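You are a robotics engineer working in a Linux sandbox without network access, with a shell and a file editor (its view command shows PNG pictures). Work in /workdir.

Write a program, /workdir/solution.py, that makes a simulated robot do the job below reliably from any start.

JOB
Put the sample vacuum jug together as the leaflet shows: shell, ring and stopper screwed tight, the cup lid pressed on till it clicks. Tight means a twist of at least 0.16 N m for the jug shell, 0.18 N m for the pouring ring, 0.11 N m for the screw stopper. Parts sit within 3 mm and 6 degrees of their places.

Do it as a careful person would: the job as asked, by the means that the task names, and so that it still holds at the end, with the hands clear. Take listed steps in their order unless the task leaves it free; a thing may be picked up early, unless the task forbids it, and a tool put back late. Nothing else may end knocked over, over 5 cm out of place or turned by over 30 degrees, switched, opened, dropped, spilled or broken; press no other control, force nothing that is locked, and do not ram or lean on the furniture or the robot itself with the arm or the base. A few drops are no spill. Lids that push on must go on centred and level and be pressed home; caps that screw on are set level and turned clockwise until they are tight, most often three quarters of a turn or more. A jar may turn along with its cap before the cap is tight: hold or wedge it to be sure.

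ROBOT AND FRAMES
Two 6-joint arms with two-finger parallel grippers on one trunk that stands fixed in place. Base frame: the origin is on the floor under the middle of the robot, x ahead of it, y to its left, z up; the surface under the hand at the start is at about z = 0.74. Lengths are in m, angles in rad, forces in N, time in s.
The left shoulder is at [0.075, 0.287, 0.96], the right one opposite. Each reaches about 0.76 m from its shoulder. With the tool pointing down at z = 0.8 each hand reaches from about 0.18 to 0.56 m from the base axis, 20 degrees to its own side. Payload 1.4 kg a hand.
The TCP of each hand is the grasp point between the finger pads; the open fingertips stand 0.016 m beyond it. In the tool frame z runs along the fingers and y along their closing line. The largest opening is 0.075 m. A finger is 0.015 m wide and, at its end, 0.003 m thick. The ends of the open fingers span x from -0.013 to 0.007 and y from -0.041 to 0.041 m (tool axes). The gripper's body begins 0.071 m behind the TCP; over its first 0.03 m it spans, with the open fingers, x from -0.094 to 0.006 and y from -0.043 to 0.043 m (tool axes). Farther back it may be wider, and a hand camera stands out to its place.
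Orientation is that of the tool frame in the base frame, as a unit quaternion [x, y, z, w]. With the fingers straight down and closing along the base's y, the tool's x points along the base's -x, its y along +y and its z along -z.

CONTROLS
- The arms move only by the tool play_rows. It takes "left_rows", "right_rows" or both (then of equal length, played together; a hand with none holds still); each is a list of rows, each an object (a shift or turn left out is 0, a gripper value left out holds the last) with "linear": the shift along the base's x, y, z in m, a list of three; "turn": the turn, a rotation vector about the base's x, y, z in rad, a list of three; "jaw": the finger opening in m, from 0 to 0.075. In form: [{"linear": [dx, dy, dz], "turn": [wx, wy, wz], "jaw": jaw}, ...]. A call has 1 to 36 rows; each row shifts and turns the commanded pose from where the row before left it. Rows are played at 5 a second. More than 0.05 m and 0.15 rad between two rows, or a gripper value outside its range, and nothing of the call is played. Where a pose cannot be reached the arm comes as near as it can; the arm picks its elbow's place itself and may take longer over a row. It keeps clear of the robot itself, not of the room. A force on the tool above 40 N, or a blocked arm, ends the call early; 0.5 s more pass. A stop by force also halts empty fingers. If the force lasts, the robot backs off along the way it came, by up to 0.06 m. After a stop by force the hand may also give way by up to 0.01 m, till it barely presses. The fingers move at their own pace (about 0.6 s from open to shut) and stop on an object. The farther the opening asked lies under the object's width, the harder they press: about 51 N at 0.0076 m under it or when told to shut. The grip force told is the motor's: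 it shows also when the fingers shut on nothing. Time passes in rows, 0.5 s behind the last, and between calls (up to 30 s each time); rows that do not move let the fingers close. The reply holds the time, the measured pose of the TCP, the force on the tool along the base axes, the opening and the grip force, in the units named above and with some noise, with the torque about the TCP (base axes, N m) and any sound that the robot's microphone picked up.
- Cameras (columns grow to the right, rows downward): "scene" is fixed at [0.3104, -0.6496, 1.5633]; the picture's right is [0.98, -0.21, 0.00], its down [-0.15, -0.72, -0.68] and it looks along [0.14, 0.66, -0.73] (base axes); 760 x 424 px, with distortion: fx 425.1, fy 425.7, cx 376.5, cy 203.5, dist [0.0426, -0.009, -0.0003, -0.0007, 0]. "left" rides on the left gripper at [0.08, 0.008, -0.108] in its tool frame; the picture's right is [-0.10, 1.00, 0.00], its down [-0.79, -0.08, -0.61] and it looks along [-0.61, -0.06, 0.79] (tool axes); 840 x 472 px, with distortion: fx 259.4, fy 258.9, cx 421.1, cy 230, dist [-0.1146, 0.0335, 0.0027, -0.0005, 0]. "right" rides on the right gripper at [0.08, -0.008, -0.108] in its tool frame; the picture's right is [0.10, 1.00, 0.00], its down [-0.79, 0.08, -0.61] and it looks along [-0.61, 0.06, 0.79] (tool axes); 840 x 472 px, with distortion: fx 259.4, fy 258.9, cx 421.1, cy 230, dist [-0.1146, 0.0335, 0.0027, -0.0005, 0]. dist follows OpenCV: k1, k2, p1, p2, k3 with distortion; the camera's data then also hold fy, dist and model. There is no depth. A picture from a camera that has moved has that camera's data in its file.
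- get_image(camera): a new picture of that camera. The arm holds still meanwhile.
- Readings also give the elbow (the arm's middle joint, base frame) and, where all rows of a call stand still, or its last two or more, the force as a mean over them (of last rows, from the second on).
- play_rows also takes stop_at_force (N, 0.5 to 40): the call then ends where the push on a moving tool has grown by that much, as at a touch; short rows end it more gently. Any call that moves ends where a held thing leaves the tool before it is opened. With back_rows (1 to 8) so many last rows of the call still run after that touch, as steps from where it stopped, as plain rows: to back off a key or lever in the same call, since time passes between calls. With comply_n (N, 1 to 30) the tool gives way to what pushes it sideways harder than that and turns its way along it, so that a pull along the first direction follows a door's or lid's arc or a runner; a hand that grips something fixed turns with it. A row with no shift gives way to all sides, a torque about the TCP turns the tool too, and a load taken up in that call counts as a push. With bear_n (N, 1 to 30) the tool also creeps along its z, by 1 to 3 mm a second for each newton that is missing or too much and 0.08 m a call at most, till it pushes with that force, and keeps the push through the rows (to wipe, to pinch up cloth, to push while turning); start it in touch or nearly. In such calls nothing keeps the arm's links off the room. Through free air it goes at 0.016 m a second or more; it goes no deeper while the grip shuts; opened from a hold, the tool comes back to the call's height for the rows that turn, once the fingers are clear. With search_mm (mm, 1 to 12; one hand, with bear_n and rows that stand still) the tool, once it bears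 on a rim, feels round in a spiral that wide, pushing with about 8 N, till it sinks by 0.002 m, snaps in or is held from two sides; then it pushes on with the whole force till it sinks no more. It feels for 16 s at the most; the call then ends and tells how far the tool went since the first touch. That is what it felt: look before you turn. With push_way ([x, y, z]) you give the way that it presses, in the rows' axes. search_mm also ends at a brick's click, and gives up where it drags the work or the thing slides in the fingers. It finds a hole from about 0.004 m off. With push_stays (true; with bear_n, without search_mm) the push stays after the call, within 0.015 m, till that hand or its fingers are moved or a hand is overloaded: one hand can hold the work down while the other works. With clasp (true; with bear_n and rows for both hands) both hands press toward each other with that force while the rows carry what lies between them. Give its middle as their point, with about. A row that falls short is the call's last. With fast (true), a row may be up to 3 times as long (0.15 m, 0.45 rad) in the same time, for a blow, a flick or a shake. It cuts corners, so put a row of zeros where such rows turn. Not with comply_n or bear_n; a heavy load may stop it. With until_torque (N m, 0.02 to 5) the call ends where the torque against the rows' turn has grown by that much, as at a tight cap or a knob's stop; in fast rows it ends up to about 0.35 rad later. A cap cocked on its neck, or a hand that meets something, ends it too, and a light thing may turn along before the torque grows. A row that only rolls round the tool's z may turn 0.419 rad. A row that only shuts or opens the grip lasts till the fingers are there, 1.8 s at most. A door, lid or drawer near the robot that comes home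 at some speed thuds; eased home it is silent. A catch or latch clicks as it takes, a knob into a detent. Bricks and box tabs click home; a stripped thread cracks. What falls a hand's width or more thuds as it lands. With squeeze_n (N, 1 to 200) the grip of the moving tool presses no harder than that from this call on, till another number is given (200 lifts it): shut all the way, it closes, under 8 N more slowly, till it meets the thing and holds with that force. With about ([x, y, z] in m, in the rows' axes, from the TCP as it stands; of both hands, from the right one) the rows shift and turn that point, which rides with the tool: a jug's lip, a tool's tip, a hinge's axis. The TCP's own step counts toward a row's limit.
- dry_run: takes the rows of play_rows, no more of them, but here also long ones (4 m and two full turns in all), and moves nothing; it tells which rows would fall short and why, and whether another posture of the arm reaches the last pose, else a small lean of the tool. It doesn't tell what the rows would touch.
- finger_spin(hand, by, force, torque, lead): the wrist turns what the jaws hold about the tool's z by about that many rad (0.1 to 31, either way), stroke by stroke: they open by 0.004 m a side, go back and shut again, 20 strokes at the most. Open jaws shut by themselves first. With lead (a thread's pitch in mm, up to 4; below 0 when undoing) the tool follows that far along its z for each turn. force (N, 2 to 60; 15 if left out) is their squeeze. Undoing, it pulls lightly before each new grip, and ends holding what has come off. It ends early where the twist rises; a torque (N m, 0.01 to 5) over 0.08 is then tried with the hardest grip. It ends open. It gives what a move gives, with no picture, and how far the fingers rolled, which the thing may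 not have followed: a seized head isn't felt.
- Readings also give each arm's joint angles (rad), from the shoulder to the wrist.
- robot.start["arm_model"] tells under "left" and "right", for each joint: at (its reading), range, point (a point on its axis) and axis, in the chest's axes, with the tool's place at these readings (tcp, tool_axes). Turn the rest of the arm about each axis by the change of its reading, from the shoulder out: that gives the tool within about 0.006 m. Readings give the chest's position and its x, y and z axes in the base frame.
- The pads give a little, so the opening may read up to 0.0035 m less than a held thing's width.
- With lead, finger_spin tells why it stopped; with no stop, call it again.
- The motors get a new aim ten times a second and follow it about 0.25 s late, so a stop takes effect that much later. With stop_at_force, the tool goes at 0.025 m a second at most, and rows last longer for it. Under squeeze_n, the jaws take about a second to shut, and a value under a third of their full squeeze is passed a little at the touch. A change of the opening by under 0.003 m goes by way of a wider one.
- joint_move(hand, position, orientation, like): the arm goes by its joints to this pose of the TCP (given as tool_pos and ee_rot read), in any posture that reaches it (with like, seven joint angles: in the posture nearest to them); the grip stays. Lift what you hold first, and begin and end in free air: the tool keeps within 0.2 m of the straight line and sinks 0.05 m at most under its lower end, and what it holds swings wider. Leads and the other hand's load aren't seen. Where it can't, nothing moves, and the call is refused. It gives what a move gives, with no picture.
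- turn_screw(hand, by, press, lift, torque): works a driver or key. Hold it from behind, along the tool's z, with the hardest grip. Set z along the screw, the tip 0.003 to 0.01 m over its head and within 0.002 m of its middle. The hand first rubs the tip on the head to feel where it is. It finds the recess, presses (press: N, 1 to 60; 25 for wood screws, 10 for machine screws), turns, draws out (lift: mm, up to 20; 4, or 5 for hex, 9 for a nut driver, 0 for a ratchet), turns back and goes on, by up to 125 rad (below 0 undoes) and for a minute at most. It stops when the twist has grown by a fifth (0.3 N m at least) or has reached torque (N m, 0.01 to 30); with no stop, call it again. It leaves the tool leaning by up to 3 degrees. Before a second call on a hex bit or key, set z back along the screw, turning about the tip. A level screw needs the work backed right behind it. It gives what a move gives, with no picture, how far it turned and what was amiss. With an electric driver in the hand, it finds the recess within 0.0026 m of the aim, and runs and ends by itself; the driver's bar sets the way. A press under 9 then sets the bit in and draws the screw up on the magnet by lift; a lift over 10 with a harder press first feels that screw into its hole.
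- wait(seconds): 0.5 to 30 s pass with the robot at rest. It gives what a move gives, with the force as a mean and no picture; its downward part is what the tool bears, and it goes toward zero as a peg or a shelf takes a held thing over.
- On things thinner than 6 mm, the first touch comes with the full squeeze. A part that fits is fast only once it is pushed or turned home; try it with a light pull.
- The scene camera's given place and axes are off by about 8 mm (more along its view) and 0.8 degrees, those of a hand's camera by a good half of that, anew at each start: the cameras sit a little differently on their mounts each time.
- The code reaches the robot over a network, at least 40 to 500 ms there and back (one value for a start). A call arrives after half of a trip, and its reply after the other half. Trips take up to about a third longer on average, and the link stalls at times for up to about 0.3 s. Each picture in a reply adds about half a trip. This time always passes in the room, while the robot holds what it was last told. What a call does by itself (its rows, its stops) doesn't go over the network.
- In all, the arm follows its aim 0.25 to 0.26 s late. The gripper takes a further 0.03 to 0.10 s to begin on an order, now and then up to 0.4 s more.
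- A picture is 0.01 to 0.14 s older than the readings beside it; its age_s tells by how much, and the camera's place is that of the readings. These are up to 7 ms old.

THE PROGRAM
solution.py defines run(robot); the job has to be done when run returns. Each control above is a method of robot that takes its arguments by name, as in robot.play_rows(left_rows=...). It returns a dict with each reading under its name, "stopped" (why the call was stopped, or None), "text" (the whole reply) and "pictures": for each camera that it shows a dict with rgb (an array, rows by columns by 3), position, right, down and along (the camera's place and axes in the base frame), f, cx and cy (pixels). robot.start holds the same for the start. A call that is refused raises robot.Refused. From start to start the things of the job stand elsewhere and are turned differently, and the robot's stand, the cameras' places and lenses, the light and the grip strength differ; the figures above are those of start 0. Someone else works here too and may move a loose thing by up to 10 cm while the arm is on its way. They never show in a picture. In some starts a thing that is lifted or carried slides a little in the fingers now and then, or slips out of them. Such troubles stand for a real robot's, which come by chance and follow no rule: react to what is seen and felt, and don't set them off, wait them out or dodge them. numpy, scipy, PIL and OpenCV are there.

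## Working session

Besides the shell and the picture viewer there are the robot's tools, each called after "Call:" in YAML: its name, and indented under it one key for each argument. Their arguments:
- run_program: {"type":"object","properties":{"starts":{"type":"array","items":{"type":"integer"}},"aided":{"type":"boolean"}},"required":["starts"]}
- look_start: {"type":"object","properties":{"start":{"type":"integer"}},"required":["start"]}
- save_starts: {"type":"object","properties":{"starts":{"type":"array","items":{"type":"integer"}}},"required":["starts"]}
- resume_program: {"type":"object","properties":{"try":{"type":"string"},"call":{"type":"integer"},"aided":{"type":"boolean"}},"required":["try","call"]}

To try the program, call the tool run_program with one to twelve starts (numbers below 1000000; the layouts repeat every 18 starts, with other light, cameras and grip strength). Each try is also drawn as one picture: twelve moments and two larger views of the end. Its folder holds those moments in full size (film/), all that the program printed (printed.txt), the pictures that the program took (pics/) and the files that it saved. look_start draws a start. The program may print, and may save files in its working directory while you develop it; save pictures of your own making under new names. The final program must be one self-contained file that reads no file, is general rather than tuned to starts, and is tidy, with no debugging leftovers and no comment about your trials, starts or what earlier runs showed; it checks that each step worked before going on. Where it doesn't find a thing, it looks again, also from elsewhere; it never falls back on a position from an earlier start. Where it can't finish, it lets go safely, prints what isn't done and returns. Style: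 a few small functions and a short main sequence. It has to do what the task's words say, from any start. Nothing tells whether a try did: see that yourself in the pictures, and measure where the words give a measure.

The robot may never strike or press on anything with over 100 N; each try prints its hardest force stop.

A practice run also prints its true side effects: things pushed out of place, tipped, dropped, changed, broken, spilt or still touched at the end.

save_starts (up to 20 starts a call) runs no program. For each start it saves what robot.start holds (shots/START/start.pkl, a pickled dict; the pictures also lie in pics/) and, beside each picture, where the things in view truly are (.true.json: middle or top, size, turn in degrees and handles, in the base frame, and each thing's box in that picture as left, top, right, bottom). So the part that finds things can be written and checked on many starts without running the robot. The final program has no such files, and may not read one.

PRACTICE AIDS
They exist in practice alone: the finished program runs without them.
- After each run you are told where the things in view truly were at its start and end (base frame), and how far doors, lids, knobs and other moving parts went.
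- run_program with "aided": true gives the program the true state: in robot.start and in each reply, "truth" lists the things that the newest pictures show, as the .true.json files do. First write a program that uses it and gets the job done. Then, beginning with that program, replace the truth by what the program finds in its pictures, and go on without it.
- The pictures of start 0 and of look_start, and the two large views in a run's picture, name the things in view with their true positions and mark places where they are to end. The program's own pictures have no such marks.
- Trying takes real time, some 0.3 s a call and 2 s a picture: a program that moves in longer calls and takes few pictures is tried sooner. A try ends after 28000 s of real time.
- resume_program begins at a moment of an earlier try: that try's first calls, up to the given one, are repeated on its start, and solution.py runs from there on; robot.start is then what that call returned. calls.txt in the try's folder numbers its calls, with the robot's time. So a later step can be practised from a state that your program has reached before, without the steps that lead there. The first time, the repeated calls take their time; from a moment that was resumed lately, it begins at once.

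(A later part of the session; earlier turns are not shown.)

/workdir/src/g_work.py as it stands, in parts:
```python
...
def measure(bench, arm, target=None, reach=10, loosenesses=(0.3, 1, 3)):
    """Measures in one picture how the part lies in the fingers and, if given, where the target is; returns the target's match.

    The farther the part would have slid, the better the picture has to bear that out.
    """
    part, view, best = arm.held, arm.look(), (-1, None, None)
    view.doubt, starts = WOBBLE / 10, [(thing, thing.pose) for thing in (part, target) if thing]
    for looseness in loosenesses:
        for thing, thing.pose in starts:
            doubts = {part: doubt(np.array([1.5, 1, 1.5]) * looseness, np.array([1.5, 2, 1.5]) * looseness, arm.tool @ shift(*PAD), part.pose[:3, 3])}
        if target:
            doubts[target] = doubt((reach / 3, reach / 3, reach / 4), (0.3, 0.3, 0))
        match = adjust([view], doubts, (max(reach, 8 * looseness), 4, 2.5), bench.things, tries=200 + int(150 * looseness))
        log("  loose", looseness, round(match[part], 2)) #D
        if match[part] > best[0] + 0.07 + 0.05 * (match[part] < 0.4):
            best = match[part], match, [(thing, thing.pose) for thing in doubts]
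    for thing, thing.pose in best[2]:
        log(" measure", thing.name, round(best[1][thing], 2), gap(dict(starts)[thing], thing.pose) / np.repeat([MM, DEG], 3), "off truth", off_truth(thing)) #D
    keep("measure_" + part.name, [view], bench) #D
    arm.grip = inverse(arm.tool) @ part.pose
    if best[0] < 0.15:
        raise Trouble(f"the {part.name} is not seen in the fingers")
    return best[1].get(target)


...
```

View /workdir/v/m.png

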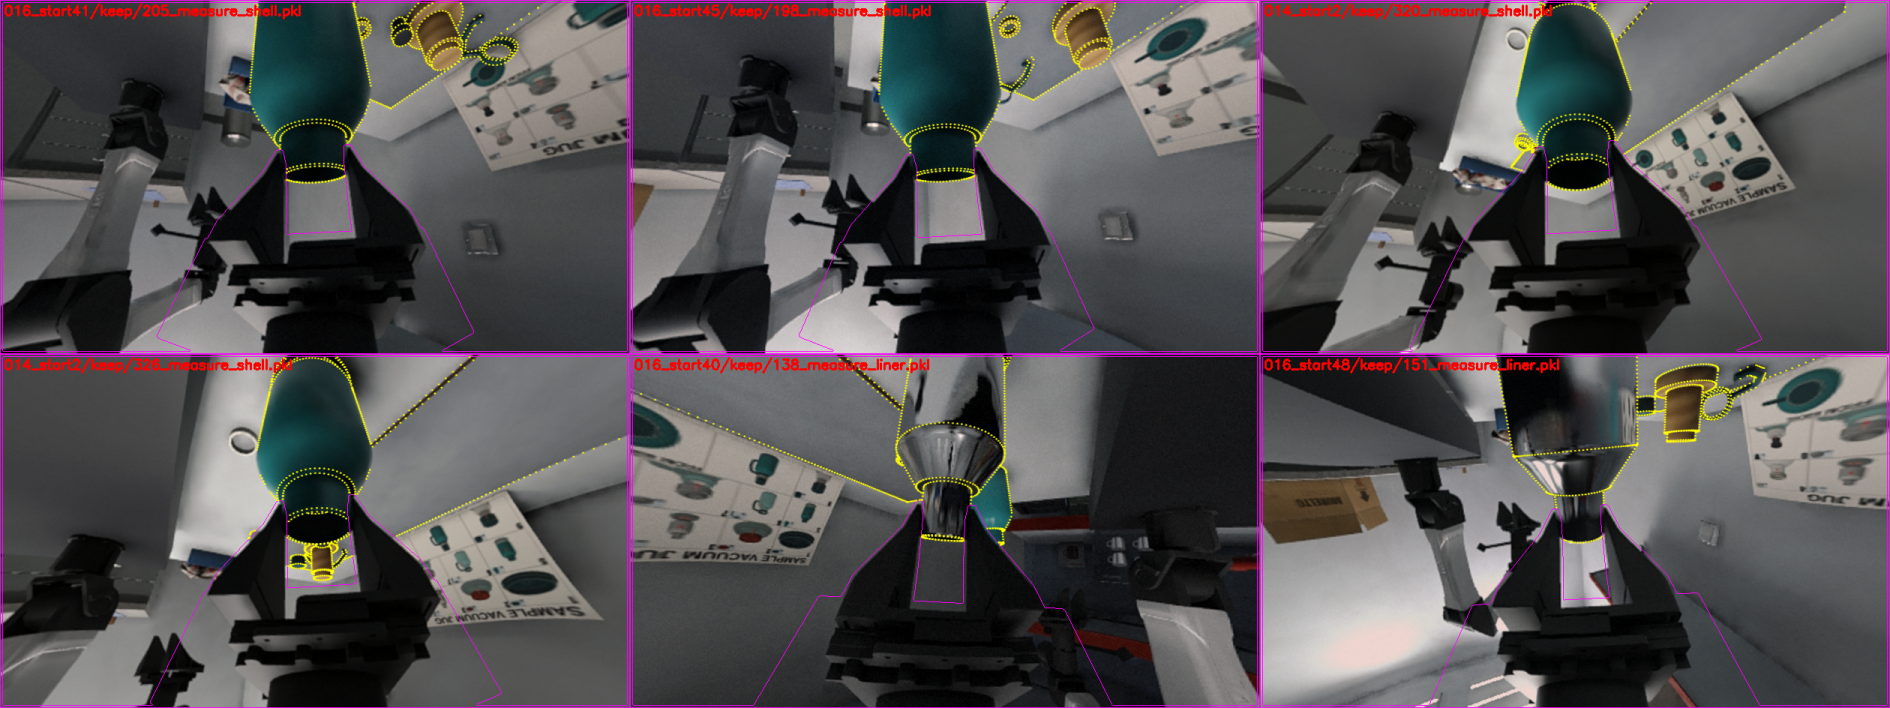

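```bash
cd /workdir && cat src/old_viewpoint.txt; for s in 36 37; do grep -e 'rests shell' -e 'pick shell' -e TROUBLE -e 'measure base' -e 'measure shell' runs/016_start$s/out.txt | awk '/pick shell/{p=1} p' | sed 's/off truth/OT/; s/age 0//' | cut -c1-130 | head -24; done; for d in runs/016_*; do echo $d $(grep 'rests' $d/out.txt | awk '{printf "%s:%.1f ", substr($3,1,3),$5}' | cut -c1-420); done
```

```text
    def viewpoint(self, arm, point, distance, elevation):
        """Joint angles at which the arm's camera has a clear sight of point, or None."""
        options, home = [], np.arctan2(point[1] - 0.3 * arm.side, point[0] - 0.06)
        for spread in np.linspace(0.3, 1.5, 600):
            yaw, down, farther, twist = RANDOM.normal(size=4) * spread * (0.7, 0.2, 0.08, 1.0)
            ray = tool_pose(point, home + yaw, np.pi / 2 - np.clip(elevation + down, 0.1, 1.5)) @ shift(z=-distance - abs(farther))
            tool = ray @ turn(2, twist + np.pi / 2) @ turn(0, -0.33) @ turn(1, RANDOM.uniform(-0.5, 0.5)) @ inverse(arm.mount)
            options.append((strain(arm, tool) + (down / 0.2) ** 2 + (farther / 0.07) ** 2, tool))
        for cost, tool in sorted(options, key=lambda option: option[0]):
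            q, eye = arm.joints(tool), (tool @ arm.mount)[:3, 3]
            sight = np.linspace(eye, point + 0.09 * unit(eye - point), 12)
            if cost < np.inf and self.clearance(arm, q, arm.width) > 0.025 and all(thing.distance(sight).min() > 0.01 for thing in self.things):
                return q
        return None


[181] pick shell left width 0.051500000000000004 tilt 23 match 0.56 moved [ 0.181 -1.241  0.667 -0.244 -0.327  0.   ] OT [-2.543  
[188]  measure shell 0.52 [ 0.809 -1.082  0.696  0.026 -0.024  0.009] OT [-2.504 -0.026  0.944] lean 0.6/1 
[190]  measure shell 0.69 [ 0.51   0.546 -0.459  0.013 -0.086  0.009] OT [-1.503  1.069  0.73 ] lean 0.6/1 
[196]  measure shell 0.62 [ 0.149  0.083 -0.083 -0.018 -0.058  0.001] OT [0.668 0.557 0.69 ] lean 0.2/0 
[196]  measure base 0.31 [ 0.588 -0.713 -0.162  0.009  0.004 -0.   ] OT [ 1.664 -7.453 -1.466] lean 0.2/0 
[204]  rests shell 0 13.75462002494887
[206]  measure shell 0.6 [-1.201  1.678  0.727  0.49   0.59   0.055] OT [0.102 0.343 0.443] lean 1.0/2 
[206]  measure base 0.41 [ 0.039 -0.737 -0.165  0.005  0.005  0.   ] OT [ 1.704 -7.191 -1.631] lean 0.2/0 
[220]  rests shell 1 14.873219767448598
[230]  rests shell 2 14.582176232825205
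[239]  rests shell 3 14.787830163023873
[241]  measure shell 0.6 [-1.366 -0.392 -0.06  -0.014  0.246 -0.02 ] OT [-0.267 -0.164  0.686] lean 0.3/1 
[241]  measure base 0.37 [ 0.303 -1.829 -0.013  0.023  0.011 -0.   ] OT [ 2.01  -9.024 -1.644] lean 0.1/0 
[250]  rests shell 4 14.626165220844477
[262]  rests shell 5 14.472721392504218
[273]  rests shell 6 14.546913795595806
[275]  measure shell 0.6 [ 0.701  0.888  0.005  0.256 -0.079  0.011] OT [0.013 0.459 0.91 ] lean 0.4/1 
[275]  measure base 0.34 [ 1.106 -1.21  -0.342  0.009 -0.017  0.   ] OT [ 3.113 -9.236 -1.986] lean 0.2/0 
[284]  rests shell 7 14.711345164749256
[294]  rests shell 8 14.77987091798183
[303]  rests shell 9 15.255007882666982
[305]  measure shell 0.59 [-1.663  0.76  -0.578  0.281  0.466 -0.015] OT [0.125 0.454 0.498] lean 0.6/1 
[305]  measure base 0.42 [ 0.435  0.438 -0.271  0.004 -0.017  0.   ] OT [ 2.544 -7.798 -2.257] lean 0.2/0 
[315]  rests shell 10 14.559790288956709
[187] pick shell left width 0.051500000000000004 tilt 27 match 0.52 moved [-0.131 -0.844  0.185 -0.124 -0.56   0.   ] OT [-1.052 -
[196]  measure shell 0.54 [ 1.409 -1.143  0.055 -0.053 -0.304  0.05 ] OT [-0.585 -2.397  0.063] lean 0.5/1 
[198]  measure shell 0.67 [ 0.328  0.619 -0.025  0.227  0.062  0.009] OT [-1.349  0.405  0.78 ] lean 1.5/2 
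[198] TROUBLE the jug is not where it was
[200]  measure shell 0.54 [-18.52   -2.505 -14.38   -0.685   6.037  -0.323] OT [-0.918 -1.227  0.928] lean 6.3/7 
[246] pick shell left width 0.051500000000000004 tilt 24 match 0.46 moved [ 0.098 -0.667  0.563  0.224 -0.383  0.   ] OT [-0.92  -
[259]  measure shell 0.46 [ 0.595  1.439 -0.226  0.221 -0.066 -0.011] OT [-1.279 -0.614  0.088] lean 0.4/1 
[261]  measure shell 0.63 [ 0.348  0.277 -0.042  0.112 -0.011  0.003] OT [-1.451  0.394  1.097] lean 1.3/2 
[270]  measure shell 0.59 [-0.081 -0.079 -0.063  0.015  0.078  0.   ] OT [-0.832  1.315  0.579] lean 0.3/1 
[270]  measure base 0.51 [ 0.639  1.486  0.337  0.052  0.006 -0.   ] OT [ 3.937 -3.666 -0.655] lean 0.2/0 
[279]  rests shell 0 13.291301400567779
[281]  measure shell 0.61 [-0.012 -0.194 -0.311 -0.036 -0.001 -0.001] OT [-0.346  1.815  0.621] lean 0.6/1 
[281]  measure base 0.54 [1.012 0.72  0.121 0.005 0.013 0.   ] OT [ 4.951 -2.947 -0.534] lean 0.2/0 
[294]  rests shell 1 12.975478409358642
[306]  rests shell 2 12.975556705980162
[322]  rests shell 3 13.106329066832178
[324]  measure shell 0.61 [-0.468  0.595 -0.091  0.153  0.23   0.011] OT [-2.037  1.182  0.751] lean 0.2/0 
[324]  measure base 0.55 [-1.106 -0.632 -0.172 -0.029  0.012  0.   ] OT [ 3.848 -2.573 -0.707] lean 0.2/0 
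[337]  rests shell 4 13.249835936632536
[350]  rests shell 5 13.401429423140042
[363]  rests shell 6 12.939792941473515
[365]  measure shell 0.59 [ 0.432 -0.369  0.144 -0.104 -0.085 -0.001] OT [-0.831  1.077  0.959] lean 0.5/1 
[365]  measure base 0.53 [ 1.356 -0.603  0.332  0.032  0.015 -0.   ] OT [ 5.207 -3.183 -0.375] lean 0.2/0 
[376]  rests shell 7 12.629443460993706
runs/016_start36 cus:0.7 lin:0.8 sea:0.6 she:13.8 she:14.9 she:14.6 she:14.8 she:14.6 she:14.5 she:14.5 she:14.7 she:14.8 she:15.3 she:14.6 she:14.6 she:14.3 she:14.0 she:15.0 she:14.3 she:12.2 she:11.8 she:11.8 she:11.9 she:11.6 she:12.2 she:11.9 she:11.4 she:11.8 she:12.2 she:11.6 she:12.1 she:11.1 she:11.3 she:11.8 she:11.1 she:13.3 she:11.7 she:11.7 she:11.7 she:12.5 she:12.2 she:12.8 she:11.0 she:11.1 she:11.9 she:12.4 she:12.6
runs/016_start37 cus:1.1 lin:-0.6 sea:1.9 she:13.3 she:13.0 she:13.0 she:13.1 she:13.2 she:13.4 she:12.9 she:12.6 she:12.6 she:12.6 she:13.1 she:13.2 she:13.4 she:13.3 she:12.6 she:13.0 she:13.8 she:12.7 she:13.2 she:12.8 she:13.4 she:13.6 she:13.3 she:13.0 she:12.8 she:12.8 she:13.1 she:12.9 she:12.8 she:13.4 she:13.6 she:13.4
runs/016_start39 cus:-0.5 lin:-1.8 sea:-0.1 she:6.8 han:-0.9 rin:6.9 sto:6.5 cup:1.5
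runs/016_start40 cus:4.2 cus:-0.6 lin:-0.8 sea:0.0 she:7.8 han:1.2 rin:7.1 sto:5.4 cup:1.6
runs/016_start41 cus:0.3 lin:-1.7 sea:0.2
runs/016_start42 cus:0.0
runs/016_start44 cus:0.6 lin:-1.4 sea:1.3 she:7.1 han:-0.9 rin:4.6 sto:5.5 cup:1.3
runs/016_start45 cus:0.1 lin:-1.8 sea:1.5
runs/016_start47 cus:0.4 lin:-0.4 sea:1.8
runs/016_start48 cus:0.6 lin:-0.7 sea:0.1 she:5.6 han:-1.3 rin:6.2 sto:5.5 cup:0.6
runs/016_start50 cus:-0.4 lin:0.4 sea:0.6 she:7.3 han:-1.7 rin:5.8 sto:5.7 cup:0.8
runs/016_start52 cus:1.3
```

```bash
cd /workdir && ls && wc -l src/*.py && cat build.sh full.py
```

```text
__pycache__
ba0.py
ba1.py
ba2.py
ba3.py
ba4.py
build.sh
dv.py
e1.py
e10.py
e11.py
e12.py
e2.py
e3.py
e4.py
e5.py
e6.py
e7.py
e8.py
e9.py
ef.py
em.py
em2.py
full.py
handle_004_start0.npy
handle_004_start11.npy
kfit.py
kin.py
kreg.py
lay.py
lib0.py
mont.py
off.py
pics
runs
shots
show1.py
show2.py
shp.py
smoke.py
solution.py
src
src_ctx6
start0
t1.py
t10.py
t11.py
t12.py
t13.py
t14.py
t15.py
t16.py
t17.py
t18.py
t19.py
t2.py
t20.py
t21.py
t22.py
t23.py
t24.py
t25.py
t26.py
t27.py
t28.py
t29.py
t3.py
t30.py
t31.py
t32.py
t33.py
t34.py
t35.py
t36.py
t37.py
t4.py
t40.py
t41.py
t42.py
t43.py
t44.py
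t45.py
t46.py
t47.py
t48.py
t5.py
t50.py
t51.py
t52.py
t53.py
t54.py
t55.py
t6.py
t7.py
t8.py
t9.py
tri.py
v
  123 src/a_geo.py
  199 src/b_things.py
  286 src/c_vision.py
  138 src/d_arm.py
   68 src/dev.py
  131 src/e_find.py
  200 src/f_plan.py
  393 src/g_work.py
  146 src/h_main.py
 1684 total
#!/bin/bash
# usage: build.sh main.py
cd /workdir; cat src/[a-z]_*.py src/dev.py $1 > solution.py; python3 -m py_compile solution.py
run=dev_run(run)
```

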